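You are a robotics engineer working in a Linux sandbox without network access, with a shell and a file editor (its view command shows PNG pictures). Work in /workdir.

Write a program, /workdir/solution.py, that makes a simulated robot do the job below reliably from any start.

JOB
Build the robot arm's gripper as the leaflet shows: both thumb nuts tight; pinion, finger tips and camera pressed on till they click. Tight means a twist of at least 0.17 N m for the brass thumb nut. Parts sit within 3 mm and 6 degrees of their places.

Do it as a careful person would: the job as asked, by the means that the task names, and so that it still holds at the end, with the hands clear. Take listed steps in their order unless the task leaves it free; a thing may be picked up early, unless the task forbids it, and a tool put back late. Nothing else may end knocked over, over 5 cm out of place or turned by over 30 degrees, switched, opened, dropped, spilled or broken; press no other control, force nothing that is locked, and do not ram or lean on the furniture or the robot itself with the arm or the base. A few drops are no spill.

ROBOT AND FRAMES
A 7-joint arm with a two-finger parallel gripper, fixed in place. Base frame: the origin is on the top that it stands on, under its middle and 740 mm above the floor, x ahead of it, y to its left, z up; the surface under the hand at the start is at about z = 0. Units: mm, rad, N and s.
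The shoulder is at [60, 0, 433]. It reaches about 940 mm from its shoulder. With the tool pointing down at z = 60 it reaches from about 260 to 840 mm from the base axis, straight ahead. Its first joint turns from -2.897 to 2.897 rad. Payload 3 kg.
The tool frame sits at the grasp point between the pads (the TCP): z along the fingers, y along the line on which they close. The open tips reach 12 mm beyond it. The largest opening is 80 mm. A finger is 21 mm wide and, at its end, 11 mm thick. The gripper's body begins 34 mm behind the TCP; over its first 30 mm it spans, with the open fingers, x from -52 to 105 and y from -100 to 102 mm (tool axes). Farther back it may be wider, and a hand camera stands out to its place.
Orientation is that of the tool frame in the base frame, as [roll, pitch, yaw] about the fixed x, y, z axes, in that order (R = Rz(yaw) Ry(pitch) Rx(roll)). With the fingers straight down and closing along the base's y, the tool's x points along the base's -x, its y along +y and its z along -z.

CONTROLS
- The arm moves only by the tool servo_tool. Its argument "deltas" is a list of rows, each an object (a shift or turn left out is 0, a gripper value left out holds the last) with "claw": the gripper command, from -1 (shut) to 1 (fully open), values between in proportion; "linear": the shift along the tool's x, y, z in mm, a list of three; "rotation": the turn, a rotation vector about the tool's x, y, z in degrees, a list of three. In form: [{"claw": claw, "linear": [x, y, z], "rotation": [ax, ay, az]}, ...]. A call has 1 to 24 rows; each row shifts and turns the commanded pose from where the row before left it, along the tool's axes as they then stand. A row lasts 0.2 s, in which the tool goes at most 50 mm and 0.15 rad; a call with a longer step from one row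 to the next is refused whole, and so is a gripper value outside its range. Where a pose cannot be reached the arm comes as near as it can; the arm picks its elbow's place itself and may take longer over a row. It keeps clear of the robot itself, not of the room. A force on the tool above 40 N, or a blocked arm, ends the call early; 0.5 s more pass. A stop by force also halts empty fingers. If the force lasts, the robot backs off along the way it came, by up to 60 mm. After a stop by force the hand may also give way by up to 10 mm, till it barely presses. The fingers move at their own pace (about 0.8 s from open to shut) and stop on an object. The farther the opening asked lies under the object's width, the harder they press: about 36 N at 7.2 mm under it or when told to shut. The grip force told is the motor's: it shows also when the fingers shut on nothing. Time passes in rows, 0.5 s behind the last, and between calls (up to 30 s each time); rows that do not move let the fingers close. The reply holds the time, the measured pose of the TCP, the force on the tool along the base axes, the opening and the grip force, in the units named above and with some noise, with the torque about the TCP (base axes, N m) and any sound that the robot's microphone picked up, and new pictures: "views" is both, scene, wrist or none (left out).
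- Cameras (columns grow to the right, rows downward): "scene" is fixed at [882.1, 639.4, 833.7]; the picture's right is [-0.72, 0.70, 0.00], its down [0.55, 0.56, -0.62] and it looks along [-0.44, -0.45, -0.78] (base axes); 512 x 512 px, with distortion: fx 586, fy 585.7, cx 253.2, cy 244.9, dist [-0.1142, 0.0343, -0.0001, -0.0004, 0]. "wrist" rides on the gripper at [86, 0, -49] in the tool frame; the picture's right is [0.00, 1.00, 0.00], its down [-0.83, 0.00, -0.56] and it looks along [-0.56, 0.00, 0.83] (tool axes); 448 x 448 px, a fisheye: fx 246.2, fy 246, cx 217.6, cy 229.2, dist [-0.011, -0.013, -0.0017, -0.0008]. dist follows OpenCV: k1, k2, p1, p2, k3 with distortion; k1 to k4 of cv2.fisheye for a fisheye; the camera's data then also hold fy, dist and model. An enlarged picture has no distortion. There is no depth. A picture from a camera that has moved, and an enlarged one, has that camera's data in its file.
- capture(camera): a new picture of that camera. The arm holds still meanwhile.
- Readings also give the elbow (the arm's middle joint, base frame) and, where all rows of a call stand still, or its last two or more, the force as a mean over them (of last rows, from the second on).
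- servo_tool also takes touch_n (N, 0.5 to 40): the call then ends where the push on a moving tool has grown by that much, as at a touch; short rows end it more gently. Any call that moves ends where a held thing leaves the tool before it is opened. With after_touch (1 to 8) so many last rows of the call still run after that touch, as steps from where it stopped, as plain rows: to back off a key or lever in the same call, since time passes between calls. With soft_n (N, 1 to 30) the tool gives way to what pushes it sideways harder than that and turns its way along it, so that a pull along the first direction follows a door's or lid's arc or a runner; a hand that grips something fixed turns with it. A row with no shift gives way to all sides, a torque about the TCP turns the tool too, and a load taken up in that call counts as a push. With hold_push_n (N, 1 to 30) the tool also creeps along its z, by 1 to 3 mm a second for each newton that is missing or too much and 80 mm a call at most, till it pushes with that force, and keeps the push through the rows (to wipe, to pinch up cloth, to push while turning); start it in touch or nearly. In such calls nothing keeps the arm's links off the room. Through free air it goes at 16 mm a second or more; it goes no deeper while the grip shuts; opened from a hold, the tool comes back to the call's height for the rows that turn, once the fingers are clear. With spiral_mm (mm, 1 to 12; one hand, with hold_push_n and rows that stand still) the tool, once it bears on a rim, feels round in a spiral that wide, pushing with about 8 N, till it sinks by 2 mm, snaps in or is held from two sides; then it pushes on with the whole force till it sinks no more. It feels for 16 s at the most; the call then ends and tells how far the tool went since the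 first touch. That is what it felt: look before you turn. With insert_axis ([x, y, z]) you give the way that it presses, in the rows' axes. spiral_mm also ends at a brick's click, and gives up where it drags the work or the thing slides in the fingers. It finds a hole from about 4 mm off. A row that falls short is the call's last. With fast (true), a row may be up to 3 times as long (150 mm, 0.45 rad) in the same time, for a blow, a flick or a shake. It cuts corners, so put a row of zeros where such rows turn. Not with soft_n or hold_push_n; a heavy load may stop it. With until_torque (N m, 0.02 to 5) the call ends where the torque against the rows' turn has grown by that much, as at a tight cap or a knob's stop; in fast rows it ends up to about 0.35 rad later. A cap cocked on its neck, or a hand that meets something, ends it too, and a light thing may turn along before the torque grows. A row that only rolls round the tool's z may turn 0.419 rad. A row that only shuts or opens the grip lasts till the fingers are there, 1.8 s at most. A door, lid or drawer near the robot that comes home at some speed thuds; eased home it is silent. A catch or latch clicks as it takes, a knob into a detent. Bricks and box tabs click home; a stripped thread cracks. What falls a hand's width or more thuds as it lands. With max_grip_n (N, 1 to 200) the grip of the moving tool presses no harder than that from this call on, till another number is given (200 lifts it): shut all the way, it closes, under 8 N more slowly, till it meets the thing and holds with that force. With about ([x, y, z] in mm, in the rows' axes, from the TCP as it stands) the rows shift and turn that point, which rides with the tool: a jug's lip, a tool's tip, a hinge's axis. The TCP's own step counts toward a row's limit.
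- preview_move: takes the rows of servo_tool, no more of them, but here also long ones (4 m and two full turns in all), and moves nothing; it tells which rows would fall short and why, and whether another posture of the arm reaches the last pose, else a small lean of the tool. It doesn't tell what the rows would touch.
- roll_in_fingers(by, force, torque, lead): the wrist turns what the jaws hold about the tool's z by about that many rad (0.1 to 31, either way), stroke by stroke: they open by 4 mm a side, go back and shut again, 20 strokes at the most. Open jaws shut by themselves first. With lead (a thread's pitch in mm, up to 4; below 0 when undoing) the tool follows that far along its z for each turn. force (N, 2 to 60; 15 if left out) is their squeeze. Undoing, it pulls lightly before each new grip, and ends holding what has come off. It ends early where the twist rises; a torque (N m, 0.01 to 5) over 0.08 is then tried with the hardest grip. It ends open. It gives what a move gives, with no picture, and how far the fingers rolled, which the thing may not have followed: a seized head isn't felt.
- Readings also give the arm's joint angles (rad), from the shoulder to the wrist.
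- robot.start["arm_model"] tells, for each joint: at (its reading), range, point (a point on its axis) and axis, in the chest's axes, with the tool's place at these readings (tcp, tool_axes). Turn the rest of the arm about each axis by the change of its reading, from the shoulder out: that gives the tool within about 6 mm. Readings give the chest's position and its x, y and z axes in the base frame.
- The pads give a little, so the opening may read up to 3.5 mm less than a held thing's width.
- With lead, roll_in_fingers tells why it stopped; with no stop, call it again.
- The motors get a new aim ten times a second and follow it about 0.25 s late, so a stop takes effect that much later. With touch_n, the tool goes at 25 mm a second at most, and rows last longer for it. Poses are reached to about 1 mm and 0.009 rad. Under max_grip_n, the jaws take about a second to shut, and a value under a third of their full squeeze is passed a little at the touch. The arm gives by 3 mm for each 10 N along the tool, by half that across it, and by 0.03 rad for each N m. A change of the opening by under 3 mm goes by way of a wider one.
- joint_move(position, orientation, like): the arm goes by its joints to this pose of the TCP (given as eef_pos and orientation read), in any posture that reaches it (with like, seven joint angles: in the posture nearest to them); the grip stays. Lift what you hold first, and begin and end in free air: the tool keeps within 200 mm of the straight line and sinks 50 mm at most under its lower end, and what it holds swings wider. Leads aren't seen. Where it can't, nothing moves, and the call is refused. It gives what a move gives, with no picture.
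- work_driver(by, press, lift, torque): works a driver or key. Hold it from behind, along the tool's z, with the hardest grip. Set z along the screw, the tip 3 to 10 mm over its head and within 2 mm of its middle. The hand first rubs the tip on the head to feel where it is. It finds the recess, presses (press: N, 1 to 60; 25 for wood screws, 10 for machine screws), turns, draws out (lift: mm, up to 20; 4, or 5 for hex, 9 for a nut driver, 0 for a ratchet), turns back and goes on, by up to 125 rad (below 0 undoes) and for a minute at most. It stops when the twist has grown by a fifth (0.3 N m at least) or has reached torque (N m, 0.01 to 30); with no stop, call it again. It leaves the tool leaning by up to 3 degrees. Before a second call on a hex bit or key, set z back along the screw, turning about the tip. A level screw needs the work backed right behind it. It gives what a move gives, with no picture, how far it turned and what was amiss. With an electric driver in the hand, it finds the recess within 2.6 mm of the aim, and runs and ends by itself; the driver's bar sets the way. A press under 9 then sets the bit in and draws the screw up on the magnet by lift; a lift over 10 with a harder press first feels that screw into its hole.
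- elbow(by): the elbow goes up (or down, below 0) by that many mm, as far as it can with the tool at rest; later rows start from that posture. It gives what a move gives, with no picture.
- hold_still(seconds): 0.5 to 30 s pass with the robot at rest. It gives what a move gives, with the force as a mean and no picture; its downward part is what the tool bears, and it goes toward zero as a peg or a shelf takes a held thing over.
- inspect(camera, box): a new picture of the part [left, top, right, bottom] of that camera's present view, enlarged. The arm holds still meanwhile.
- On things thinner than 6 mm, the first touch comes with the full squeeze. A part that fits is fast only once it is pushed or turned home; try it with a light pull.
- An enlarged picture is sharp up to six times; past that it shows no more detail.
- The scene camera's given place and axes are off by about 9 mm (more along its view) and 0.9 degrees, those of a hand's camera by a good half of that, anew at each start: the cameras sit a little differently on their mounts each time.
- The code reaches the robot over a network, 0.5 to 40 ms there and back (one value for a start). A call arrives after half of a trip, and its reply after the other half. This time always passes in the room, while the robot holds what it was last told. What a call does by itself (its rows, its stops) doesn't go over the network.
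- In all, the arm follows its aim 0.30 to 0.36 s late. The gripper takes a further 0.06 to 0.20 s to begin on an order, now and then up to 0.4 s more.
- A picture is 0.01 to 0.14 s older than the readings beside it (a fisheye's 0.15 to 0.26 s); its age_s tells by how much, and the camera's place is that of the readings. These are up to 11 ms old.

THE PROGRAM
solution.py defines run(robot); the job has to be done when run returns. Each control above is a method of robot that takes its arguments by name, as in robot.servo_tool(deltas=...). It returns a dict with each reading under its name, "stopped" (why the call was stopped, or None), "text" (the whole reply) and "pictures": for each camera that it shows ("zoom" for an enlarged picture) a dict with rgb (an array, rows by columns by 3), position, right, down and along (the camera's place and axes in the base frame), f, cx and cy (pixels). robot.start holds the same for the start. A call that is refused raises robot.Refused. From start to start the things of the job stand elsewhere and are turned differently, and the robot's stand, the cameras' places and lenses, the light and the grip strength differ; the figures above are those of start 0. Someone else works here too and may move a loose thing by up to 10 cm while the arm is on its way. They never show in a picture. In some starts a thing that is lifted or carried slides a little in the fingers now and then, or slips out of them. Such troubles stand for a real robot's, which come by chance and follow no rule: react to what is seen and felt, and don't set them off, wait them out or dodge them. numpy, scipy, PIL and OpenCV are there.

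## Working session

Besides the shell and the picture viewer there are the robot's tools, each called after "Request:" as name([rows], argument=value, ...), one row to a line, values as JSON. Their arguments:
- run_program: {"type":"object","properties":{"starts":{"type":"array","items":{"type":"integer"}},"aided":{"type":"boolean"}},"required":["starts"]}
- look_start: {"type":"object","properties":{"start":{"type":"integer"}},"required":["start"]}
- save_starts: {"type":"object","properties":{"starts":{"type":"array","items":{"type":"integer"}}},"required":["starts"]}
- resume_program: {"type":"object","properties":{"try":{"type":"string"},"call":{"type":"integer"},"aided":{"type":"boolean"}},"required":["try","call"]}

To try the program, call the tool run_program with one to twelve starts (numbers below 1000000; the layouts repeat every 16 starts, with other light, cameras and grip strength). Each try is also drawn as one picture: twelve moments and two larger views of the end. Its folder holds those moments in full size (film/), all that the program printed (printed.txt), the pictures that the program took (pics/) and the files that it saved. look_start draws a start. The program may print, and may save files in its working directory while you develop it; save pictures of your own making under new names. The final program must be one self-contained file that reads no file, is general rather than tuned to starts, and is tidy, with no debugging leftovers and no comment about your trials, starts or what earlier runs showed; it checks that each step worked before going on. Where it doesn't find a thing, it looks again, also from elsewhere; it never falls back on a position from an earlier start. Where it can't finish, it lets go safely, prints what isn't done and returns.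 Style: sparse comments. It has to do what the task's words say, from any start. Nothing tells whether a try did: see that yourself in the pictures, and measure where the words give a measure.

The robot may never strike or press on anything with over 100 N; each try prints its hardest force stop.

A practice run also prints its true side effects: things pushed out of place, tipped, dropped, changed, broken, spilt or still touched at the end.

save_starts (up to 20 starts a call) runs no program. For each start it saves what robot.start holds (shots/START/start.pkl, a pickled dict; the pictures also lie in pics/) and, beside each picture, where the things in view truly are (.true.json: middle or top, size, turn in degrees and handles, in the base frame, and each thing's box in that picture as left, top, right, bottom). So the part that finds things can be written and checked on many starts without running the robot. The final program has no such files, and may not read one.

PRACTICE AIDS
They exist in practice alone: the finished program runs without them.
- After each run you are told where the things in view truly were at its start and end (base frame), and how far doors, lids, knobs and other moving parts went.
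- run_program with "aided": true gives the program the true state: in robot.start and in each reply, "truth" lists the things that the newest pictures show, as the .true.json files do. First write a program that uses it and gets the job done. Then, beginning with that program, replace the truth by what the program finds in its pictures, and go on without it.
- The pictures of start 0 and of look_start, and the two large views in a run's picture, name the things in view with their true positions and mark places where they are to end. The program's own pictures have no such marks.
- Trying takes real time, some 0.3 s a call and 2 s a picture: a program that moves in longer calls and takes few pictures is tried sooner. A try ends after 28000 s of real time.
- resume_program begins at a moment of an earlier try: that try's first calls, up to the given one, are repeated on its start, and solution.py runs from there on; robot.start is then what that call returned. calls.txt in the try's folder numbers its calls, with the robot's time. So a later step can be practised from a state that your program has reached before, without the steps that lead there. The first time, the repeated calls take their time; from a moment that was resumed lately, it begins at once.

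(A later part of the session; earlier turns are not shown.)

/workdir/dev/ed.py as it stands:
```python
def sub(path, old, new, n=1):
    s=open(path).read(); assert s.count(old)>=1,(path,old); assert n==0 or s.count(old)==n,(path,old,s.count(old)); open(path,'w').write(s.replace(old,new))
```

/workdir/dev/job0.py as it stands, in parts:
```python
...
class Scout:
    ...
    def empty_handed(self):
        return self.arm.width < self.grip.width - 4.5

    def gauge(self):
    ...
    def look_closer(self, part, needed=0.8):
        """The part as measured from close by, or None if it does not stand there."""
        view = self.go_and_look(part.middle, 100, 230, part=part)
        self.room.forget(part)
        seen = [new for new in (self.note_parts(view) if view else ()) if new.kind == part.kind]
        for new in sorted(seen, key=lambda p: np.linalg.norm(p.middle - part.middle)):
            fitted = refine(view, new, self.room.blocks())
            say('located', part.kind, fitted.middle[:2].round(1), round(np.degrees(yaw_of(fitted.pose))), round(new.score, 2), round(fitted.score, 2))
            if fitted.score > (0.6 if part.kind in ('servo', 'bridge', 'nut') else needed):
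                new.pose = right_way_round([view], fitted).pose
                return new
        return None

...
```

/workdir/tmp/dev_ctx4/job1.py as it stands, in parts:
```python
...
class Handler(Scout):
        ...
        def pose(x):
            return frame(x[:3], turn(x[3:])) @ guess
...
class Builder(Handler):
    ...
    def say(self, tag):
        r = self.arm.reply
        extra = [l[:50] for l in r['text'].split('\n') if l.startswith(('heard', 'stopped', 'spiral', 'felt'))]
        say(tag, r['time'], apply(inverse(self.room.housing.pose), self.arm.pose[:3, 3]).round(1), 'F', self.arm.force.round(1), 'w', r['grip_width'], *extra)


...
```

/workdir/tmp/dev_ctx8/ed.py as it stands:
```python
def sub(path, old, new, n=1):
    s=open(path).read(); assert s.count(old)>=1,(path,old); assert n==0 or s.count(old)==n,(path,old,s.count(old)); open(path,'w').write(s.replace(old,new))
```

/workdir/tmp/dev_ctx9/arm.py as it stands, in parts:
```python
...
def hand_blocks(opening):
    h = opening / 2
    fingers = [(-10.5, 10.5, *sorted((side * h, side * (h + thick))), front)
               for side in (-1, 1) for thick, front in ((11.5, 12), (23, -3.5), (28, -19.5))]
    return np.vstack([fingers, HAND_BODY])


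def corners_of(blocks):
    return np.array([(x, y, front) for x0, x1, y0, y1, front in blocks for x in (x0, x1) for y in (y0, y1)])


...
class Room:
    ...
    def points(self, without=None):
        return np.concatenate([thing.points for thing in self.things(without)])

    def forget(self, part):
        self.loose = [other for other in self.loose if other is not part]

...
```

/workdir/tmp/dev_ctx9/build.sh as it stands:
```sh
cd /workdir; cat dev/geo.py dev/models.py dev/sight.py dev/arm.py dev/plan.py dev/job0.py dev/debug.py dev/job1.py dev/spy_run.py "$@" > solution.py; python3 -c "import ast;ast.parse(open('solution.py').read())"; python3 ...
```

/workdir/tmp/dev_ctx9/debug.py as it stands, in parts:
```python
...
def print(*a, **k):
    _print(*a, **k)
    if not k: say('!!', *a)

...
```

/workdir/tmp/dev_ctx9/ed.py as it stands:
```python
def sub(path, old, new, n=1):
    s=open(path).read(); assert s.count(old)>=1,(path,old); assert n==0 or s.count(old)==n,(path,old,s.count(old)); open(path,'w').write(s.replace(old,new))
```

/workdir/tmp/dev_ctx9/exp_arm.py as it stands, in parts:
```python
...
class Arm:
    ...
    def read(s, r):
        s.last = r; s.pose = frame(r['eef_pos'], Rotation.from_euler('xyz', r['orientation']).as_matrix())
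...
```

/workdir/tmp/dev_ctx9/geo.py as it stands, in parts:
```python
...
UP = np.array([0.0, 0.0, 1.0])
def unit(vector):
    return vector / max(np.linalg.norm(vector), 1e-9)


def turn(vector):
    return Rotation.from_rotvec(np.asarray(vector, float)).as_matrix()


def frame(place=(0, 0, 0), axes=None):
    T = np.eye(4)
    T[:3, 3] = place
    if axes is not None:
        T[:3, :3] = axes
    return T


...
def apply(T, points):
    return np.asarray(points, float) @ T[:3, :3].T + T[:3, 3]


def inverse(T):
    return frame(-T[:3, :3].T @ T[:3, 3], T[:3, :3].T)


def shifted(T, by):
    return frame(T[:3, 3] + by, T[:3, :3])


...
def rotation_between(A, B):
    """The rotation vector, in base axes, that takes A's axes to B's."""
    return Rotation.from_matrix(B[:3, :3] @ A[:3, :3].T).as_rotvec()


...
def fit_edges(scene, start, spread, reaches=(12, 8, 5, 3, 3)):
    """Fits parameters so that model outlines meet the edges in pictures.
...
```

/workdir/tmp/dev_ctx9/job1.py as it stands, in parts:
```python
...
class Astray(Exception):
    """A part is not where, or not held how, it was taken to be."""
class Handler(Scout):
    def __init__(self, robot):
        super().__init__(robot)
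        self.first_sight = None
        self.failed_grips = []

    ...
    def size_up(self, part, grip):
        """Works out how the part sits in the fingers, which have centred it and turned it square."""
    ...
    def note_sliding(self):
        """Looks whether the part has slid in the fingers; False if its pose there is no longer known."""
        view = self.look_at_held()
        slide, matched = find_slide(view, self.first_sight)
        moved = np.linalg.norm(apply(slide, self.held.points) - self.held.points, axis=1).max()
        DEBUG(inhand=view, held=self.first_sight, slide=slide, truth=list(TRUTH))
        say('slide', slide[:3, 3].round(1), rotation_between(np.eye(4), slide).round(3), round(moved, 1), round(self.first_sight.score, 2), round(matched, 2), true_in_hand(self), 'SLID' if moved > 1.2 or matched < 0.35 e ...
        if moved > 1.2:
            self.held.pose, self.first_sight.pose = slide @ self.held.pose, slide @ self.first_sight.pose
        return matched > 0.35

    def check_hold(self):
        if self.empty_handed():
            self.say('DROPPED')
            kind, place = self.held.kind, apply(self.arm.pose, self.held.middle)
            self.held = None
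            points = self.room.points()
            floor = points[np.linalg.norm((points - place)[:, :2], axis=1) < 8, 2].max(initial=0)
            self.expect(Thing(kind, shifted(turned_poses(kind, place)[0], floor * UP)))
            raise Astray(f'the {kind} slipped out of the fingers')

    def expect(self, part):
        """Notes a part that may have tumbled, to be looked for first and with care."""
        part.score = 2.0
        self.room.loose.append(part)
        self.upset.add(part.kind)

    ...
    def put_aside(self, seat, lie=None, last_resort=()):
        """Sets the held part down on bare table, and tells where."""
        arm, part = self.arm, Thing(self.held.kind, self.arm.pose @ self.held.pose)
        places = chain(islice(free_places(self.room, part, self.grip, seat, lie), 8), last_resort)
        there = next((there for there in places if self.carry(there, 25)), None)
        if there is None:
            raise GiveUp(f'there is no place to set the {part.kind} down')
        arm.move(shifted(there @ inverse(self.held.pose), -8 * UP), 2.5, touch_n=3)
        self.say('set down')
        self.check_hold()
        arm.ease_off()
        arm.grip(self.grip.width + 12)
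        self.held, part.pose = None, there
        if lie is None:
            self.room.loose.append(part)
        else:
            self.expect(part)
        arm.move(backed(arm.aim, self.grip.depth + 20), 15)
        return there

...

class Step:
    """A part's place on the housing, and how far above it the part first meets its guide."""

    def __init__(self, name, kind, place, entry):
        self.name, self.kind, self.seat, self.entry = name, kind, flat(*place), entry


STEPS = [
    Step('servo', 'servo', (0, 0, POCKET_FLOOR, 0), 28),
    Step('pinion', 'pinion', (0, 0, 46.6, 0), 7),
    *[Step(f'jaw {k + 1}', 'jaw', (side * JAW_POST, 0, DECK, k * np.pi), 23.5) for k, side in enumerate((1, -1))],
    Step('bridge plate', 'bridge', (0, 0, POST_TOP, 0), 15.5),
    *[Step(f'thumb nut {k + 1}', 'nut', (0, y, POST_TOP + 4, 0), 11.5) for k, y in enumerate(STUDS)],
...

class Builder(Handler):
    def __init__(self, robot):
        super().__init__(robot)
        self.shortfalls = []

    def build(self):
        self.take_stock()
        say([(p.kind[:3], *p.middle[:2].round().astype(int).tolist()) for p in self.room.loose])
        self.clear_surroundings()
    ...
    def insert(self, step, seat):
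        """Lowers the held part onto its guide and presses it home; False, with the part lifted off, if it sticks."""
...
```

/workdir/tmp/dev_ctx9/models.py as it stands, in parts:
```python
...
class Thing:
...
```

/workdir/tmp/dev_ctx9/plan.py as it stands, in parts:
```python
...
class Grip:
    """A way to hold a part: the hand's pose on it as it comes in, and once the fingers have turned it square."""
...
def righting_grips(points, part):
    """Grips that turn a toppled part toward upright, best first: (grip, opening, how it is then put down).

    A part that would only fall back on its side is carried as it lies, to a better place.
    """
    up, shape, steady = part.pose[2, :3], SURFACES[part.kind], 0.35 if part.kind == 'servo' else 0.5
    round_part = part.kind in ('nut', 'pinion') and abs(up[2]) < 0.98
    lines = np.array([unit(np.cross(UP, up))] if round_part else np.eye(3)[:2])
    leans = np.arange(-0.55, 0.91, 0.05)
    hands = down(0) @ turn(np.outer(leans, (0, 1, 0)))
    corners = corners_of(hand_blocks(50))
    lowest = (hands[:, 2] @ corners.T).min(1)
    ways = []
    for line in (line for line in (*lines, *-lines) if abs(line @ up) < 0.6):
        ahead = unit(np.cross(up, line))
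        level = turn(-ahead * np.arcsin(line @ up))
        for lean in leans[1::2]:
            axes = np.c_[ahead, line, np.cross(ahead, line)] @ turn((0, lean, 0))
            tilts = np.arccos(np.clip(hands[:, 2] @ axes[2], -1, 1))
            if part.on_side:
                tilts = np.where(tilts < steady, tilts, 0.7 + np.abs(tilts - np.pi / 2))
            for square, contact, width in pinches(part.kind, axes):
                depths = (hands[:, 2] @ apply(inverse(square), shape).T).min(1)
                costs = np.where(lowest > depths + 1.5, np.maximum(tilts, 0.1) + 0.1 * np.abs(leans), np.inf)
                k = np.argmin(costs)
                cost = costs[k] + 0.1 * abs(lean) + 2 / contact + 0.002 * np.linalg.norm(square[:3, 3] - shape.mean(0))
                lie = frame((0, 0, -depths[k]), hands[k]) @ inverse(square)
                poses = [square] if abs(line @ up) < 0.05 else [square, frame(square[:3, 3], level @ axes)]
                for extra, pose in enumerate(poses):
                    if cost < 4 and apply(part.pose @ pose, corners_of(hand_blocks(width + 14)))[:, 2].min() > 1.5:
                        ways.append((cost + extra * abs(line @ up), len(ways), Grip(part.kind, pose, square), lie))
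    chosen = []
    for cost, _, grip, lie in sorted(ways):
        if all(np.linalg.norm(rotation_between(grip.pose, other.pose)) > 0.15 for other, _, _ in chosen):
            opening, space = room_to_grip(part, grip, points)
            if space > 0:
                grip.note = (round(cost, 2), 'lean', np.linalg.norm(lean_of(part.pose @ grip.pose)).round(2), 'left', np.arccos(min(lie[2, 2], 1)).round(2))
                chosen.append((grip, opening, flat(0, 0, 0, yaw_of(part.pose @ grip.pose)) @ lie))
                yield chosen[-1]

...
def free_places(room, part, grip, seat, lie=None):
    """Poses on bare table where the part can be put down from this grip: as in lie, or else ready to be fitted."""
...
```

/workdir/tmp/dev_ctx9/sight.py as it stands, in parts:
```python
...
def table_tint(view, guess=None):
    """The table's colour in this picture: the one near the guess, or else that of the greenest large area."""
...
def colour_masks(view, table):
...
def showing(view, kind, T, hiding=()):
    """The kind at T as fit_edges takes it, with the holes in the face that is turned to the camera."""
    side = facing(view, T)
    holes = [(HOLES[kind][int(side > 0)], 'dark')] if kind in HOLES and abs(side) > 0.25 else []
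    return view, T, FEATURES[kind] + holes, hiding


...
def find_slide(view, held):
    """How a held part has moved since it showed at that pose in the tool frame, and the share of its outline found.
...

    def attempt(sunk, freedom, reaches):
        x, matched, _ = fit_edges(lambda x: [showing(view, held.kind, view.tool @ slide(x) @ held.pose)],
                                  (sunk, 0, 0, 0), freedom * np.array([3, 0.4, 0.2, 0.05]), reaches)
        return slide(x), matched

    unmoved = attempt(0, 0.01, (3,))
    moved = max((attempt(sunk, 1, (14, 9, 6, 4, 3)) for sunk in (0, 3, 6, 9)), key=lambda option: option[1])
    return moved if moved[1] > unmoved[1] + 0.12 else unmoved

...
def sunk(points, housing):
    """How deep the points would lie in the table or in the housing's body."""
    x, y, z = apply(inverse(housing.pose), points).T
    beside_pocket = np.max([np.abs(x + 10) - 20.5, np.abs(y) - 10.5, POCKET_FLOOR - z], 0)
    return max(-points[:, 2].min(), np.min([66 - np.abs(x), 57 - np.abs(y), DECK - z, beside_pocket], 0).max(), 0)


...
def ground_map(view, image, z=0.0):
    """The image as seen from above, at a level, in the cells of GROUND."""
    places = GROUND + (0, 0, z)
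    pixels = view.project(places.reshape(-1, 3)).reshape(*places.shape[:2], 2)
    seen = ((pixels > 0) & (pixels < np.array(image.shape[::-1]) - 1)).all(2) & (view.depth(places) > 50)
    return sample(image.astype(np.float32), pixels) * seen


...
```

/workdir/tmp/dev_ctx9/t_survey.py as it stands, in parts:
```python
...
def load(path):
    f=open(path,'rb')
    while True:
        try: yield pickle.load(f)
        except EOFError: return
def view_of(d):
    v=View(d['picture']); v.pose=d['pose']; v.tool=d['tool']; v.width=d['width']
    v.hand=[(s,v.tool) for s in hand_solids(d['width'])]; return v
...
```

```bash
cd /workdir; cat dev/t_slide.py; cat > tmp/t16.py <<'E'
import sys,glob; sys.path.insert(0,'dev')
from t_survey import *
cv2.setNumThreads(1)
np.set_printoptions(precision=2)
def find_slide2(view, held):
    sinking = -view.tool[2, :3] * (1, 0, 1)
    def slide(x):
        return frame(x[0] * sinking + (x[1], x[2], 0), turn((0, x[3], 0)))
    def attempt(sunk, swung, freedom, reaches):
        x, matched, _ = fit_edges(lambda x: [showing(view, held.kind, view.tool @ slide(x) @ held.pose)],
                                  (sunk, 0, 0, swung), freedom * np.array([3, 0.4, 0.2, 0.05]), reaches)
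        return slide(x), matched
    unmoved = attempt(0, 0, 0.01, (3,))
    swings = (0, -0.2, 0.2, -0.4, 0.4) if held.kind in ('jaw', 'servo') else (0,)
    moved = max((attempt(sunk, swung, 1, (14, 9, 6, 4, 3)) for swung in swings for sunk in (0, 3, 6, 9)), key=lambda option: option[1])
    return moved if moved[1] > unmoved[1] + 0.12 else unmoved
n=0
for path in sorted(glob.glob(sys.argv[1])):
    for d in load(path):
        if 'slide' in d and d['held'][0] in ('jaw','servo'):
            v=view_of(d['inhand']); h=Thing(*d['held']); t0=time.time()
            a,b=find_slide(v,h),find_slide2(v,h); n+=1
            if np.abs(a[0]-b[0]).max()>0.05:
                m=apply(v.tool@b[0],h.middle); t=min(d['truth'],key=lambda t:np.linalg.norm(np.array(t['centre'])-m))
                print(path.split('/')[1],h.kind,round(h.score,2),[(s[:3,3],rotation_between(np.eye(4),s)[1].round(2),round(m_,2)) for s,m_ in (a,b)],np.array(t['centre'])-m,t['tilt'],round(time.time()-t0,1),flush=True)
print(n)
E
export OMP_NUM_THREADS=1; (python3 tmp/t16.py 'runs/05[12]*/log.pkl' > tmp/o1.txt & python3 tmp/t16.py 'runs/04[6-9]*/log.pkl' > tmp/o2.txt; wait); cat tmp/o1.txt tmp/o2.txt
```

```text
import sys
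src=open('dev/t_survey.py').read(); exec(src[:src.index("if __name__")])
np.set_printoptions(precision=2)
for path in sys.argv[1:]:
    ref=None; prev=None
    for i,d in enumerate(load(path)):
        if 'inhand' in d:
            v=view_of(d['inhand']); kind=d['held'][0]; x=d['x']
            if prev!='inhand': ref=Thing(kind,frame(x[:3],turn(x[3:]))@d['held'][1])
            else:
                S,m=find_slide(v,ref); moved=np.linalg.norm(apply(S,ref.points)-ref.points,axis=1).max()
                print(f'{i}{kind[:3]} {moved:.1f} {m:.2f}', *((S[:3,3].round(1),rotation_between(np.eye(4),S)[1].round(3)) if moved>1 else ()), end=' | ')
        prev='inhand' if 'inhand' in d else None
    print('\n')
052_start122 jaw 0.96 [(array([-0.03,  0.02,  0.85]), np.float64(-0.03), np.float64(0.89)), (array([ 0.28, -0.02,  0.73]), np.float64(-0.07), np.float64(0.9))] [-0.19  0.76  0.84] 2 0.7
052_start123 jaw 0.92 [(array([ 0.  , -0.01,  6.14]), np.float64(0.0), np.float64(0.45)), (array([0.22, 0.04, 7.24]), np.float64(0.54), np.float64(0.81))] [ 0.16  0.52 -1.04] 29 0.8
95
046_start65 servo 0.53 [(array([-0.18,  0.12,  4.19]), np.float64(-0.1), np.float64(0.64)), (array([0.14, 0.11, 4.78]), np.float64(-0.13), np.float64(0.65))] [ 0.46  0.03 -0.17] 0 0.6
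047_start76 servo 0.98 [(array([0.06, 0.  , 1.65]), np.float64(-0.05), np.float64(0.95)), (array([0.2 , 0.  , 1.77]), np.float64(-0.07), np.float64(0.97))] [2.25 0.11 2.  ] 4 0.5
048_start87 servo 0.98 [(array([ 0.08, -0.05,  1.67]), np.float64(-0.05), np.float64(0.95)), (array([ 0.25, -0.07,  1.74]), np.float64(-0.06), np.float64(0.97))] [1.15 0.43 1.4 ] 3 0.5
048_start88 servo 0.93 [(array([0.05, 0.02, 2.85]), np.float64(0.03), np.float64(0.86)), (array([-0.29,  0.02,  1.56]), np.float64(0.09), np.float64(0.92))] [-0.25  0.35  0.  ] 4 0.5
048_start89 jaw 0.98 [(array([-0.07, -0.03,  1.01]), np.float64(-0.06), np.float64(0.82)), (array([-0.46, -0.01,  1.25]), np.float64(-0.03), np.float64(0.84))] [ 0.04 -0.64  0.17] 4 0.7
138
```

```bash
cd /workdir; awk '/== camera/{p=1} p' runs/052_start127/say.txt | cut -c1-190 | head -70; cat tmp/t9.py; awk '/== jaw 1/{p=1} /== jaw 2/{p=0} p' runs/052_start130/say.txt | cut -c1-190
```

```text
== camera 984.6
located camera [122.6 266.4] 82 0.72 1.0
shift camera ((0, 0, 8), -0.35, 0, 0)
close [0.3 1.4] -0.003 0.69
down 1003.7 [-222.7  -36.2   23.9] F [-0.2  0.3 -0.1] w 32.5
DROPPED 1009.8 [-179.4    1.6   48.6] F [-0.2  0.1 -0.3] w 0.0
!! Camera: the camera slipped out of the fingers.
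examined camera nothing 3
examined camera [150.6 507.6   9. ] up [0.14 0.99 0.  ] low 0.0 0.79 3 [('camera', [151.0, 508.0, 9.0], -8.0, 90)]
!! Camera: the hand cannot get at the camera.
examined camera [150.8 507.7   9. ] up [0.13 0.99 0.  ] low 0.0 0.74 3 [('camera', [151.0, 508.0, 9.0], -8.0, 90)]
!! Camera: the hand cannot get at the camera.
examined camera [150.5 507.8   9. ] up [ 0.14  0.99 -0.  ] low 0.0 0.78 3 [('camera', [151.0, 508.0, 9.0], -8.0, 90)]
!! Camera: the hand cannot get at the camera.
examined camera nothing 3
!! Stopped: no loose camera was found.
!! Not fitted: camera.
import sys
sys.argv, args = sys.argv[:1], sys.argv[1:]
exec(open('dev/t_survey.py').read().split("if __name__")[0]); exec(open('dev/plan.py').read())
DEBUG = lambda **k: None
np.set_printoptions(precision=2)
L=list(load(args[0]))
room=Room()
for d in L:
    if 'survey' in d:
        v=view_of(d['survey']); room.bare |= ground_map(v, colour_masks(v, table_tint(v))['table']) > 0.5
recs=[d for d in L if 'examine' in d]
for i in map(int,args[1].split(',')):
    d=recs[i]; others=[Thing(*t) for t in d['others']]
    part=find_lying([view_of(v) for v in d['examine']], d['table'], d['part'][0], Thing(*d['part']).middle, others)
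    room.fixed=others; room.housing=next(t for t in others if t.kind=='housing'); seat=room.housing.pose@flat(0,0,7,0)
    for k in range(3):
        t0=time.time()
        for grip,opening,lie in islice(righting_grips(room.points(),part),15):
            there=next(free_places(room,part,grip,seat,lie),None)
            if there is not None: break
        else: print('none'); break
        print(i,part.middle,part.pose[:3,2],grip.note,'->',there[:3,3],round(time.time()-t0,1))
        if there[2,2]>np.cos(0.3): break
        ax=unit(np.cross(UP,there[:3,2])); R=turn(ax*(np.pi/2-np.arccos(there[2,2])))
        m=Thing(part.kind,there).middle
        P=frame(axes=R@there[:3,:3]); q=Thing(part.kind,P); P=shifted(P,np.r_[(m-q.middle)[:2]+12*unit(there[:2,2]),-q.points[:,2].min()])
        part=Thing(part.kind,P)
== jaw 1 156.4
located jaw [424.3  48. ] -73 0.81 0.91
close [-0.   0.2] -0.002 0.99
down 172.6 [192.9 153.   39.5] F [-0.2 -0.3  0.7] w 29.9
held [-0.5  0.   0.4] [0.2 0.  0. ] 0.97 w 15.0 16.0 ('true', array([ 0.2,  0.7, -0.6]), 0)
DROPPED 182.5 [ 37.2  -0.6 109.3] F [-2.8  1.   6.2] w 4.8 stopped in row 4: the force on the tool changed by
!! Jaw 1: the jaw slipped out of the fingers.
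examined jaw nothing 3
examined jaw [501.1 115.4  28.4] up [0. 0. 1.] low 0.0 0.62 3 [('jaw', [501.0, 116.0, 29.0], -42.0, 0)]
close [-6.5 -6.6] 0.22 0.2
!! Jaw 1: the jaw is not where it was seen.
examined jaw [479.4 106.3  33.8] up [-0.27  0.49  0.83] low 0.0 0.79 3 [('jaw', [479.0, 106.0, 35.0], 175.0, 34)]
shift jaw (np.float64(0.26), 'lean', np.float64(0.45), 'left', np.float64(0.1))
close [-0.2 -0.2] -0.002 0.84
down 285.4 [ 80.1 143.9  50.2] F [0.1 0.2 2.4] w 23.4 stopped in row 6: the force on the tool changed by
missed 285.4 [ 80.1 143.9  50.2] F [0.1 0.2 2.4] w 23.4 stopped in row 6: the force on the tool changed by
!! Jaw 1: the fingers did not close on the jaw.
examined jaw [478.8 106.6  33.5] up [-0.26  0.5   0.83] low 0.0 0.8 3 [('jaw', [479.0, 106.0, 35.0], 175.0, 34)]
shift jaw (np.float64(0.26), 'lean', np.float64(0.46), 'left', np.float64(0.09))
close [-0.3 -0.6] -0.003 0.81
down 326.8 [ 80.9 142.6  50.4] F [0.4 0.  1.8] w 23.4 stopped in row 6: the force on the tool changed by
missed 326.8 [ 80.9 142.6  50.4] F [0.4 0.  1.8] w 23.4 stopped in row 6: the force on the tool changed by
!! Jaw 1: the fingers did not close on the jaw.
examined jaw [477.8 106.8  33.5] up [-0.26  0.5   0.83] low 0.0 0.76 3 [('jaw', [478.0, 107.0, 34.0], 174.0, 34)]
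shift jaw (np.float64(0.26), 'lean', np.float64(0.46), 'left', np.float64(0.09))
shift jaw (np.float64(0.26), 'lean', np.float64(0.46), 'left', np.float64(0.09))
shift jaw (np.float64(0.31), 'lean', np.float64(0.5), 'left', np.float64(0.09))
close [ 0.2 -0.5] -0.0 0.83
down 374.7 [ 84.7 137.2  50.5] F [ 0.4 -0.3  1.4] w 22.8 stopped in row 6: the force on the tool changed by
missed 374.7 [ 84.7 137.2  50.5] F [ 0.4 -0.3  1.4] w 22.8 stopped in row 6: the force on the tool changed by
!! Jaw 1: the fingers did not close on the jaw.
examined jaw [478.  106.8  33.5] up [-0.26  0.5   0.83] low 0.0 0.79 3 [('jaw', [478.0, 107.0, 34.0], 174.0, 34)]
shift jaw (np.float64(0.26), 'lean', np.float64(0.46), 'left', np.float64(0.09))
shift jaw (np.float64(0.26), 'lean', np.float64(0.46), 'left', np.float64(0.09))
shift jaw (np.float64(0.31), 'lean', np.float64(0.5), 'left', np.float64(0.09))
shift jaw (np.float64(0.31), 'lean', np.float64(0.5), 'left', np.float64(0.09))
close [-0.6 -0.3] -0.004 0.87
down 416.4 [ 85.6 136.6  49.8] F [-0.4  0.5  1.4] w 22.9 stopped in row 7: the force on the tool changed by
missed 416.4 [ 85.6 136.6  49.8] F [-0.4  0.5  1.4] w 22.9 stopped in row 7: the force on the tool changed by
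!! Jaw 1: the fingers did not close on the jaw.
examined jaw [477.8 106.8  33.4] up [-0.25  0.5   0.83] low 0.0 0.79 3 [('jaw', [478.0, 107.0, 34.0], 174.0, 34)]
shift jaw (np.float64(0.26), 'lean', np.float64(0.46), 'left', np.float64(0.09))
shift jaw (np.float64(0.26), 'lean', np.float64(0.46), 'left', np.float64(0.09))
shift jaw (np.float64(0.31), 'lean', np.float64(0.5), 'left', np.float64(0.09))
shift jaw (np.float64(0.31), 'lean', np.float64(0.5), 'left', np.float64(0.09))
shift jaw (np.float64(0.35), 'lean', np.float64(0.6), 'left', np.float64(0.01))
close [ 0.5 -0.3] -0.004 0.92
down 460.0 [97.3 78.7 44.7] F [-1.  -0.1 -0.3] w 19.6
set down 470.7 [177.8  61.4  58.6] F [ 0.9 -0.4  1.4] w 4.7 stopped in row 13: the force on the tool changed b
examined jaw [375.2  49.8  28.4] up [0. 0. 1.] low 0.0 0.86 3 [('jaw', [375.0, 50.0, 29.0], 107.0, 0)]
close [ 0. -0.] -0.0 0.94
down 509.5 [173.   63.9  39.5] F [-0.3  0.3  0.3] w 30.0
held [0.1 0.  0.4] [ 0.  -0.2  0. ] 0.99 w 14.7 16.0 ('true', array([-0.3, -0.2, -0.6]), 0)
slide [-0. -0.  0.] [ 0. -0.  0.] 0.0 0.99 0.9 ('true', array([ 0.2, -0. ,  0.3]), 0) 
in 524.0 [38.   0.1 73.6] F [0.6 0.3 0.7] w 14.7
pressed, left -0.2 525.9 [37.9  0.2 73.5] F [-1.2 -0.5  4.5] w 14.7
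seated [-0.2  0.2] 0.003 0.93 [(array([ 3.6, 11.3, 63.5]), -135.0, 0)]
```

```bash
cd /workdir; grep -H "^DROPPED" runs/0[345]*/say.txt | grep -v "w 0.0" | cut -c1-170; grep -h "^DROPPED" runs/0[345]*/say.txt | wc -l; cat > tmp/t17.py <<'E'
import sys
sys.argv, args = sys.argv[:1], sys.argv[1:]
exec(open('dev/t_survey.py').read().split("if __name__")[0]); exec(open('dev/plan.py').read())
cv2.setNumThreads(1)
src=open('dev/job1.py').read(); exec(src[src.index('class Step:'):src.index('class Builder')])
DEBUG = lambda **k: None
np.set_printoptions(precision=2)
rng=np.random.default_rng(int(args[0]))
rooms=[]
for path in ('runs/052_start127','runs/052_start125','runs/052_start128','runs/052_start130','runs/052_start131','runs/052_start121'):
    room=Room()
    for d in load(path+'/log.pkl'):
        if 'survey' in d:
            v=view_of(d['survey']); room.bare |= ground_map(v, colour_masks(v, table_tint(v))['table']) > 0.5
            room.fixed=[Thing(*t) for t in d['fixed']][:5]
    room.housing=next(t for t in room.fixed if t.kind=='housing'); rooms.append(room)
res={}
for n in range(int(args[1])):
    room=rooms[n%len(rooms)]; kind=args[2].split(',')[rng.integers(len(args[2].split(',')))]
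    idx=max(i for i,s in enumerate(STEPS) if s.kind==kind)
    room.fitted=[Thing(s.kind,room.housing.pose@s.seat) for s in STEPS[:idx]]
    while True:
        R=turn((0,0,rng.uniform(0,6.3)))@turn((np.pi/2,0,0))@turn((0,0,np.pi/2*rng.integers(4)))
        xy=rng.uniform(-140,140,2); part=Thing(kind,frame(apply(room.housing.pose,(*xy,0)),R)); part.pose[2,3]-=part.points[:,2].min()
        if sunk(part.points,room.housing)<0.1 and cKDTree(room.points()).query(part.points)[0].min()>2: break
    seat=room.housing.pose@STEPS[idx].seat; t0=time.time(); out='nogrip'
    for grip,opening,lie in islice(righting_grips(room.points(),part),15):
        out='noplace'
        if next(free_places(room,part,grip,seat,lie),None) is not None: out='ok'; break
    res.setdefault(kind,[]).append(out)
    if out!='ok': print(n,kind,out,apply(inverse(room.housing.pose),part.middle).round(),(part.pose[:3,2]@room.housing.pose[:3,:3]).round(1),round(time.time()-t0,1),flush=True)
print({k:(v.count('ok'),len(v)) for k,v in res.items()})
E
export OMP_NUM_THREADS=1; (timeout 550 python3 tmp/t17.py 1 60 camera > tmp/o1.txt & timeout 550 python3 tmp/t17.py 2 60 tip,nut > tmp/o2.txt; wait); cat tmp/o1.txt tmp/o2.txt
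```

```text
runs/033_start21/say.txt:DROPPED 414.3 [201.4 -40.3 129.8] F [-0.2  0.2  0.2] w 0.2 stopped: the held thing left the tool; the command
runs/033_start26/say.txt:DROPPED 119.2 [180.3   2.7 110.1] F [-0.2 -0.5 -0.4] w 0.1 stopped in row 3: the held thing left the tool; th
runs/037_start0/say.txt:DROPPED 270.2 [  75.4 -124.7  109.3] F [ 0.1 -0.1  0.7] w 0.1 stopped: the held thing left the tool; the command
runs/038_start36/say.txt:DROPPED 571.4 [-283.6   69.9   35.6] F [0.6 0.2 0.7] w 8.5
runs/041_start47/say.txt:DROPPED 417.6 [162.  -58.6 114. ] F [0.8 0.2 0.8] w 0.1 stopped: the held thing left the tool; the command
runs/042_start39/say.txt:DROPPED 587.6 [167.6 -12.9 118. ] F [-0.8 -0.5  0.4] w 0.2 stopped in row 3: the held thing left the tool; th
runs/042_start46/say.txt:DROPPED 76.4 [143.1 125.3 111. ] F [ 0.8  0.3 -0.5] w 0.1 stopped: the held thing left the tool; the command
runs/042_start63/say.txt:DROPPED 349.9 [-65.6  71.2 118.4] F [-0.7 -0.5  0.7] w 0.2 heard: thud stopped: the held thing left the tool; the command
runs/042_start63/say.txt:DROPPED 1102.8 [-322.1  105.    37.9] F [ 0.3  1.1 -0.7] w 12.2
runs/045_start47/say.txt:DROPPED 912.4 [ 37.9  -1.  123. ] F [ 0.1  0.7 -0.2] w 0.1 heard: thud stopped: the held thing left the tool; the command
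runs/045_start54/say.txt:DROPPED 133.6 [ -0.5   0.4 115.1] F [ 0.4 -0.3 -1. ] w 0.1 heard: thud stopped: the held thing left the tool; the command
runs/045_start54/say.txt:DROPPED 309.8 [-81.4  90.7 132.1] F [-0.2 -0.5  0. ] w 0.1 stopped: the held thing left the tool; the command
runs/046_start66/say.txt:DROPPED 99.8 [-17.9  -0.6 131.4] F [-0.3  0.1  0.6] w 0.3 stopped: the held thing left the tool; the command
runs/046_start68/say.txt:DROPPED 172.3 [121.3 -11.7 119.6] F [ 0.3  1.  -0.9] w 0.2 stopped: the held thing left the tool; the command
runs/046_start71/say.txt:DROPPED 603.3 [  7.6  52.7 118.7] F [ 0.4  0.8 -0.4] w 0.3 heard: thud stopped: the held thing left the tool; the command
runs/046_start73/say.txt:DROPPED 59.9 [230.4 -59.2 111.6] F [ 1.1 -0.6 -0.5] w 0.2 stopped: the held thing left the tool; the command
runs/047_start67/say.txt:DROPPED 199.9 [305.5  15.5 116.5] F [ 0.  -0.9 -1.6] w 0.1 stopped: the held thing left the tool; the command
runs/047_start82/say.txt:DROPPED 306.7 [  57.3 -144.9  121.5] F [ 0.  -0.9  1.4] w 0.1 stopped: the held thing left the tool; the command
runs/049_start100/say.txt:DROPPED 92.6 [-16.7   0.  130.4] F [-0.1  0.9  0. ] w 0.1 stopped: the held thing left the tool; the command
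runs/049_start108/say.txt:DROPPED 244.3 [-324.6  -54.6  123.5] F [ 0.3  0.2 -0.7] w 0.1 stopped in row 4: the held thing left the tool; th
runs/049_start95/say.txt:DROPPED 209.8 [134.6   4.9  59.4] F [-0.3  0.4 -0.9] w 9.8
runs/049_start99/say.txt:DROPPED 790.7 [-259.8   81.    88.9] F [0.3 0.9 0.1] w 0.1 stopped in row 10: the held thing left the tool; t
runs/050_start102/say.txt:DROPPED 563.5 [ 1.1  0.8 76.7] F [-0.  -1.3  6.3] w 29.0
runs/051_start120/say.txt:DROPPED 918.5 [ 49.4  47.8 165.8] F [0.1 0.3 0.8] w 0.1 heard: thud stopped: the held thing left the tool; the command
runs/051_start120/say.txt:DROPPED 985.3 [ -35.6 -107.2   41.5] F [ 0.9  0.5 -0.1] w 9.8
runs/052_start117/say.txt:DROPPED 293.8 [-227.2    9.2  122.2] F [-0.6  0.2 -0.7] w 0.2 stopped: the held thing left the tool; the command
runs/052_start124/say.txt:DROPPED 530.2 [-62.3 -67.3 115.6] F [ 0.1 -0.2 -0.2] w 0.1 heard: thud stopped: the held thing left the tool; the command
runs/052_start126/say.txt:DROPPED 865.6 [ 30.5   8.6 123.5] F [ 0.2  0.7 -0.3] w 0.2 heard: thud stopped: the held thing left the tool; the command
runs/052_start130/say.txt:DROPPED 182.5 [ 37.2  -0.6 109.3] F [-2.8  1.   6.2] w 4.8 stopped in row 4: the force on the tool changed by
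runs/052_start131/say.txt:DROPPED 129.8 [ 83.   20.9 110.7] F [ 0.  -0.1 -0.2] w 0.2 heard: thud stopped: the held thing left the tool; the command
68
2 camera nogrip [-125.   83.   10.] [0.5 0.8 0. ] 2.1
4 camera nogrip [-54.  77.  10.] [0.9 0.5 0. ] 2.6
7 camera nogrip [ 27. 104.   9.] [-0.9  0.4  0. ] 2.6
17 camera nogrip [-104.   50.    9.] [0.5 0.9 0. ] 2.1
18 camera nogrip [23. 87. 10.] [-1.  0.  0.] 4.2
20 camera nogrip [ -54. -120.   10.] [ 1. -0.  0.] 2.4
22 camera nogrip [88. 75. 10.] [-0.5  0.9  0. ] 3.0
30 camera nogrip [-76.  88.  10.] [-0.7 -0.7  0. ] 2.5
34 camera nogrip [  20. -123.   10.] [-0.8  0.6  0. ] 2.6
37 camera nogrip [ -76. -104.    9.] [-1.  -0.1  0. ] 3.2
43 camera nogrip [-122.   57.    9.] [-0.6 -0.8  0. ] 1.8
46 camera nogrip [-106.  -88.   10.] [ 0.8 -0.6  0. ] 2.1
47 camera nogrip [115. -39.   9.] [0.5 0.9 0. ] 1.8
48 camera nogrip [  83. -134.   10.] [-0.6 -0.8  0. ] 1.8
50 camera nogrip [-117.  -98.   10.] [-0.7  0.7  0. ] 2.1
57 camera nogrip [  36. -115.   10.] [0.9 0.5 0. ] 2.0
58 camera nogrip [ -68. -108.   10.] [ 0.9 -0.4  0. ] 2.4
{'camera': (43, 60)}
3 nut nogrip [-25. -84.  13.] [0.8 0.6 0. ] 1.4
5 nut nogrip [-106.  -89.   12.] [ 0.6 -0.8  0. ] 1.3
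8 nut nogrip [-105. -131.   13.] [ 1.  -0.2  0. ] 1.4
10 tip nogrip [-94. -78.   8.] [-0.2  1.   0. ] 1.9
13 tip nogrip [ 13. 130.  10.] [ 1. -0.  0.] 3.2
14 nut nogrip [   9. -126.   13.] [-0.9  0.4  0. ] 2.2
23 nut nogrip [-33. 131.  12.] [-1.  -0.3  0. ] 2.1
34 tip nogrip [-110.   76.   11.] [0.8 0.7 0. ] 1.8
35 nut nogrip [ -1. -92.  12.] [ 0.9 -0.4  0. ] 1.8
43 nut nogrip [-61. -96.  12.] [ 1. -0.  0.] 1.8
46 tip nogrip [-39. -94.   8.] [ 0.9 -0.4  0. ] 1.8
49 tip nogrip [ -8. -85.   8.] [ 0.8 -0.6  0. ] 2.3
52 tip nogrip [  1. -75.  11.] [ 1.  -0.1  0. ] 2.8
53 tip nogrip [112. -15.   8.] [-0.5 -0.9  0. ] 1.3
54 tip nogrip [  67. -109.   11.] [-0.9 -0.5  0. ] 1.8
55 tip nogrip [-125.  -19.    8.] [-0. -1.  0.] 1.9
59 nut nogrip [ 39. -99.  12.] [0.7 0.7 0. ] 1.1
{'nut': (19, 27), 'tip': (24, 33)}
```

```bash
cd /workdir; python3 - <<'E'
import sys; sys.path.insert(0,'dev')
from ed import sub
sub('dev/plan.py','''    lines = np.array([unit(np.cross(UP, up))] if round_part else np.eye(3)[:2])
''','''    lines = np.array([unit(np.cross(UP, up)), UP] if round_part else np.eye(3))
    skews = (0, -0.4, 0.4, -0.7, 0.7) if part.radius < 25 else (0, -0.25, 0.25)
''')
sub('dev/plan.py','''                poses = [square] if abs(line @ up) < 0.05 else [square, frame(square[:3, 3], level @ axes)]
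                for extra, pose in enumerate(poses):
                    if cost < 4 and apply(part.pose @ pose, corners_of(hand_blocks(width + 14)))[:, 2].min() > 1.5:
                        ways.append((cost + extra * abs(line @ up), len(ways), Grip(part.kind, pose, square), lie))
''','''                for extra, askew in approaches if cost < 4 else ():
                    pose = frame(square[:3, 3], askew @ axes)
                    if apply(part.pose @ pose, corners_of(hand_blocks(width + 14)))[:, 2].min() > 1.5:
                        ways.append((cost + extra, len(ways), Grip(part.kind, pose, square), lie))
''')
sub('dev/plan.py','''        level = turn(-ahead * np.arcsin(line @ up))
''','''        approaches = [(1.5 * abs(skew), turn(skew * up)) for skew in skews]
        if abs(line @ up) > 0.05:
            approaches.append((abs(line @ up), turn(-ahead * np.arcsin(line @ up))))
''')
E
export OMP_NUM_THREADS=1; (timeout 570 python3 tmp/t17.py 1 60 camera > tmp/o1.txt & timeout 570 python3 tmp/t17.py 2 60 tip,nut > tmp/o2.txt; wait); cat tmp/o1.txt tmp/o2.txt
```

```text
{'camera': (60, 60)}
{'nut': (27, 27), 'tip': (33, 33)}
```

```bash
cd /workdir; python3 - <<'E'
import sys; sys.path.insert(0,'dev')
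from ed import sub
sub('dev/sight.py','''    def attempt(sunk, freedom, reaches):
        x, matched, _ = fit_edges(lambda x: [showing(view, held.kind, view.tool @ slide(x) @ held.pose)],
                                  (sunk, 0, 0, 0), freedom * np.array([3, 0.4, 0.2, 0.05]), reaches)
        return slide(x), matched

    unmoved = attempt(0, 0.01, (3,))
    moved = max((attempt(sunk, 1, (14, 9, 6, 4, 3)) for sunk in (0, 3, 6, 9)), key=lambda option: option[1])
''','''    def attempt(sunk, swung, freedom, reaches):
        x, matched, _ = fit_edges(lambda x: [showing(view, held.kind, view.tool @ slide(x) @ held.pose)],
                                  (sunk, 0, 0, swung), freedom * np.array([3, 0.4, 0.2, 0.05]), reaches)
        return slide(x), matched

    starts = product((0, 3, 6, 9), (0, -0.2, 0.2, -0.4, 0.4) if held.kind in ('jaw', 'servo') else (0,))
    unmoved = attempt(0, 0, 0.01, (3,))
    moved = max((attempt(*start, 1, (14, 9, 6, 4, 3)) for start in starts), key=lambda option: option[1])
''')
sub('dev/job1.py','''        return matched > 0.35

    def check_hold(self):
        if self.empty_handed():
''','''        return matched > max(0.35, 0.55 * self.first_sight.score)

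    def check_hold(self):
        if self.arm.width > self.held_width - 3.5 and not self.empty_handed():
            return
        self.arm.grip(0)
        if self.empty_handed():
''')
sub('dev/job1.py','''            raise Astray(f'the {kind} slipped out of the fingers')
''','''            raise Astray(f'the {kind} slipped out of the fingers')
        self.say('HANGS')
        self.held_width = self.arm.width
        self.held.pose = shifted(self.held.pose, (0, 0, max(4 - self.held.points[:, 2].min(), 0)))
        self.upset.add(self.held.kind)
        raise Astray(f'the {self.held.kind} has slid to the finger ends')
''')
sub('dev/job1.py','''        self.room.forget(part)
        self.size_up(part, grip)
''','''        self.room.forget(part)
        self.held_width = arm.width
        self.size_up(part, grip)
''')
sub('dev/job1.py','''        self.first_sight = None
''','''        self.first_sight = self.held_width = None
''')
sub('dev/job0.py','''        return self.arm.width < self.grip.width - 4.5
''','''        return self.arm.width < 1.2
''')
sub('dev/job1.py','''            if self.empty_handed():
                self.upset.add(step.kind)
''','''            if arm.width < self.held_width - 4.5:
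                self.upset.add(step.kind)
''')
sub('dev/job1.py','''        places = chain(islice(free_places(self.room, part, self.grip, seat, lie), 8), last_resort)
''','''        grip = Grip(part.kind, self.grip.pose, inverse(self.held.pose))
        places = chain(islice(free_places(self.room, part, grip, seat, lie), 8), last_resort)
''')
E
grep -n "empty_handed\|grip.width\|\.grip\b" dev/job0.py dev/job1.py | grep -v "arm.grip(0" | cut -c1-170; cat dev/exp_topple.py; cat dev/t_dry.py | head -80
```

```text
dev/job0.py:20:        self.held = self.grip = None
dev/job0.py:24:    def empty_handed(self):
dev/job0.py:57:                if self.held and self.empty_handed():
dev/job1.py:20:        arm.grip(opening)
dev/job1.py:31:        if not grip.width - 4 < arm.width < max(grip.width, grip.span) + 1.5:
dev/job1.py:33:            arm.grip(opening)
dev/job1.py:63:        self.grip, self.held = grip, Thing(part.kind, frame(miss[:3, 3] * (1, 0, 1), pitch) @ inverse(grip.square))
dev/job1.py:69:        say('held', (self.held.pose @ grip.square)[:3, 3].round(1), (seen.pose @ inverse(self.held.pose))[:3, 3].round(1), round(seen.score, 2), 'w', arm.w
dev/job1.py:93:        if self.arm.width > self.held_width - 3.5 and not self.empty_handed():
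dev/job1.py:96:        if self.empty_handed():
dev/job1.py:125:        grip = Grip(part.kind, self.grip.pose, inverse(self.held.pose))
dev/job1.py:134:        arm.grip(self.grip.width + 12)
dev/job1.py:140:        arm.move(backed(arm.aim, self.grip.depth + 20), 15)
dev/job1.py:240:        arm.grip(self.grip.width + 6)
dev/job1.py:258:        if not known or np.linalg.norm(lean_of(P)) > 0.12 or clearance(P, hand_blocks(self.grip.width + 6), self.room.points()) < 0.3:
dev/job1.py:287:                arm.grip(self.grip.width + 6)
dev/job1.py:314:            arm.grip(self.grip.width + 6)
dev/job1.py:334:        arm.grip(self.grip.width + 6)
dev/job1.py:360:            arm.grip(self.grip.width + 12)

X, Y = np.eye(3)[:2]
PLAN = [('tip', [X]), ('camera', [X]), ('pinion', [X]), ('nut', [X]), ('servo', [Y]), ('jaw', [Y]), ('bridge', [X])]
def build(self):
    self.find_housing()
    self.survey()
    seat = self.seat_of(STEPS[0])
    for kind, tops in PLAN:
        say('== topple', kind, self.arm.reply['time'])
        try:
            for top in tops:
                part = self.locate(kind)
                for grip, opening, lie in islice(righting_grips(self.room.points(without=part), part, top), 5):
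                    say('topple', grip.note)
                    if next(free_places(self.room, part, grip, seat, lie), None) is not None and self.pick(part, grip, opening):
                        self.put_aside(seat, lie)
                        break
                else:
                    say('no toppling grip')
        except (Astray, GiveUp) as e:
            say('!!', e)
        say('== right', kind, self.arm.reply['time'])
        for k in range(6):
            try:
                if self.held: self.put_aside(seat)
                part = self.locate(kind)
                if part.upright: break
                self.shift(part, seat)
            except Astray as e:
                say('!!', e)
            except GiveUp as e:
                say('!!', e); break
Builder.build = build
# dry run of all planning with a kinematic arm: python t_dry.py jitter seed layouts...
exec(open('dev/fake.py').read())
LAY=pickle.load(open('dev/layouts.pkl','rb'))
def dry(i,jit,seed):
    rng=np.random.default_rng(seed*100+i); d=LAY[i]; notes=[]
    housing=Thing('housing',d['H']); leaflet=Thing('leaflet',d['L'])
    back=apply(inverse(housing.pose),leaflet.pose[:3,3])[1]
    b=Builder(R); arm=b.arm; room=b.room; room.housing=housing
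    room.fixed+=[housing,Thing('peg',d['H']),leaflet,Thing('wall',housing.pose@flat(0,back,0,np.pi*(back>0)))]
    room.loose=[Thing(*p[:2]) for p in d['parts']]
    room.bare=cv2.morphologyEx(d['bare'].astype(np.uint8),cv2.MORPH_CLOSE,np.ones((41,41),np.uint8))>0
    for p in room.loose:
        p.pose=shifted(p.pose,(*rng.normal(0,.7,2),0))@flat(0,0,0,rng.normal(0,.02))
        if rng.random()<jit:
            tree=cKDTree(room.points(p)[:,:2])
            for _ in range(50):
                a=rng.uniform(0,6.28); q=Thing(p.kind,shifted(p.pose,rng.uniform(40,100)*np.array([np.cos(a),np.sin(a),0]))@flat(0,0,0,rng.uniform(-.5,.5)))
                if tree.query(q.points[:,:2])[0].min()>15 and 230<np.hypot(*q.middle[:2])<860 and sample(room.bare.astype(np.float32),q.points[None,::10,:2]/CELL+220).min()>.5:
                    p.pose=q.pose; break
    def go(T,a=None):
        a=arm.chain.posture(T) if a is None else a
        if a is None: notes.append(f'UNREACH{T[:3,3].round()}')
        else: arm.angles=a
        arm.aim=arm.pose=T.copy(); return True
    arm.follow=lambda poses,**k: go(poses[-1])
    arm.swing=go
    arm.settle=go; arm.ease_off=lambda:None
    def grip(o,f=200): arm.width=o if o>0 else b.next_width
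    arm.grip=grip
    class V: pass
    def look(p,h): v=V(); v.pose=arm.pose@arm.mount; return v
    arm.look=look
    def look_closer(part,*a):
        if not b.go_and_look(part.middle,100,230,part=part): notes.append(f'NOVIEW {part.kind}{part.middle.round()}')
        return part
    b.look_closer=b.examine=look_closer
    b.survey=lambda *a:None
    b.confirm=lambda p:None
    def size_up(part,g): b.grip,b.held=g,Thing(part.kind,inverse(g.square))
    b.size_up=size_up
    pick=b.pick
    def pick2(part,g,o):
        b.next_width=g.width-1; ok=pick(part,g,o)
        notes.append((part.kind[:3] if ok else 'x')+('' if g in GRIPS[part.kind] else '*')); return ok
    b.pick=pick2
    locate=b.locate
    def locate2(kind):
        if sum('cannot get' in n for n in notes)>2: raise GiveUp('stuck')
        return locate(kind)
    b.locate=locate2
    def insert(step,seat):
        P=seat@inverse(b.held.pose)
        if clearance(P,hand_blocks(b.grip.width+6),room.points())<.3: notes.append('TIGHTSEAT')
        go(P); arm.clicked=True; return True
    b.insert=insert; b.screw_down=lambda *a:None; b.is_seated=lambda p:True
    globals()['print']=lambda *a:notes.append('<'+' '.join(map(str,a))+'>')
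    go(frame(pickle.load(open(f'shots/{i}/start.pkl','rb'))['eef_pos'],down(np.pi))); t=time.time()
    notes.append(f'g{b.gauge()(arm.pose):.0f}')
    if not b.go_and_look(housing.pose[:3,3]+30*UP,200,250): notes.append('NOFIRST')
    try:
        b.clear_surroundings()
        for s in STEPS: b.fit(s)
        res='ok'
    except GiveUp as e: res=f'FAIL {e} {[(p.kind,p.pose[:2,3].round(),round(np.degrees(yaw_of(p.pose)))) for p in room.loose if p.kind==STEPS[len(room.fitted)].kind]}'
    b.withdraw()
    del globals()['print']
    print(i,seed,res,round(time.time()-t),' '.join(notes)[:400],flush=True)
    return b
if __name__=='__main__':
    for i in sys.argv[3:]: dry(int(i),float(sys.argv[1]),int(sys.argv[2]))
```

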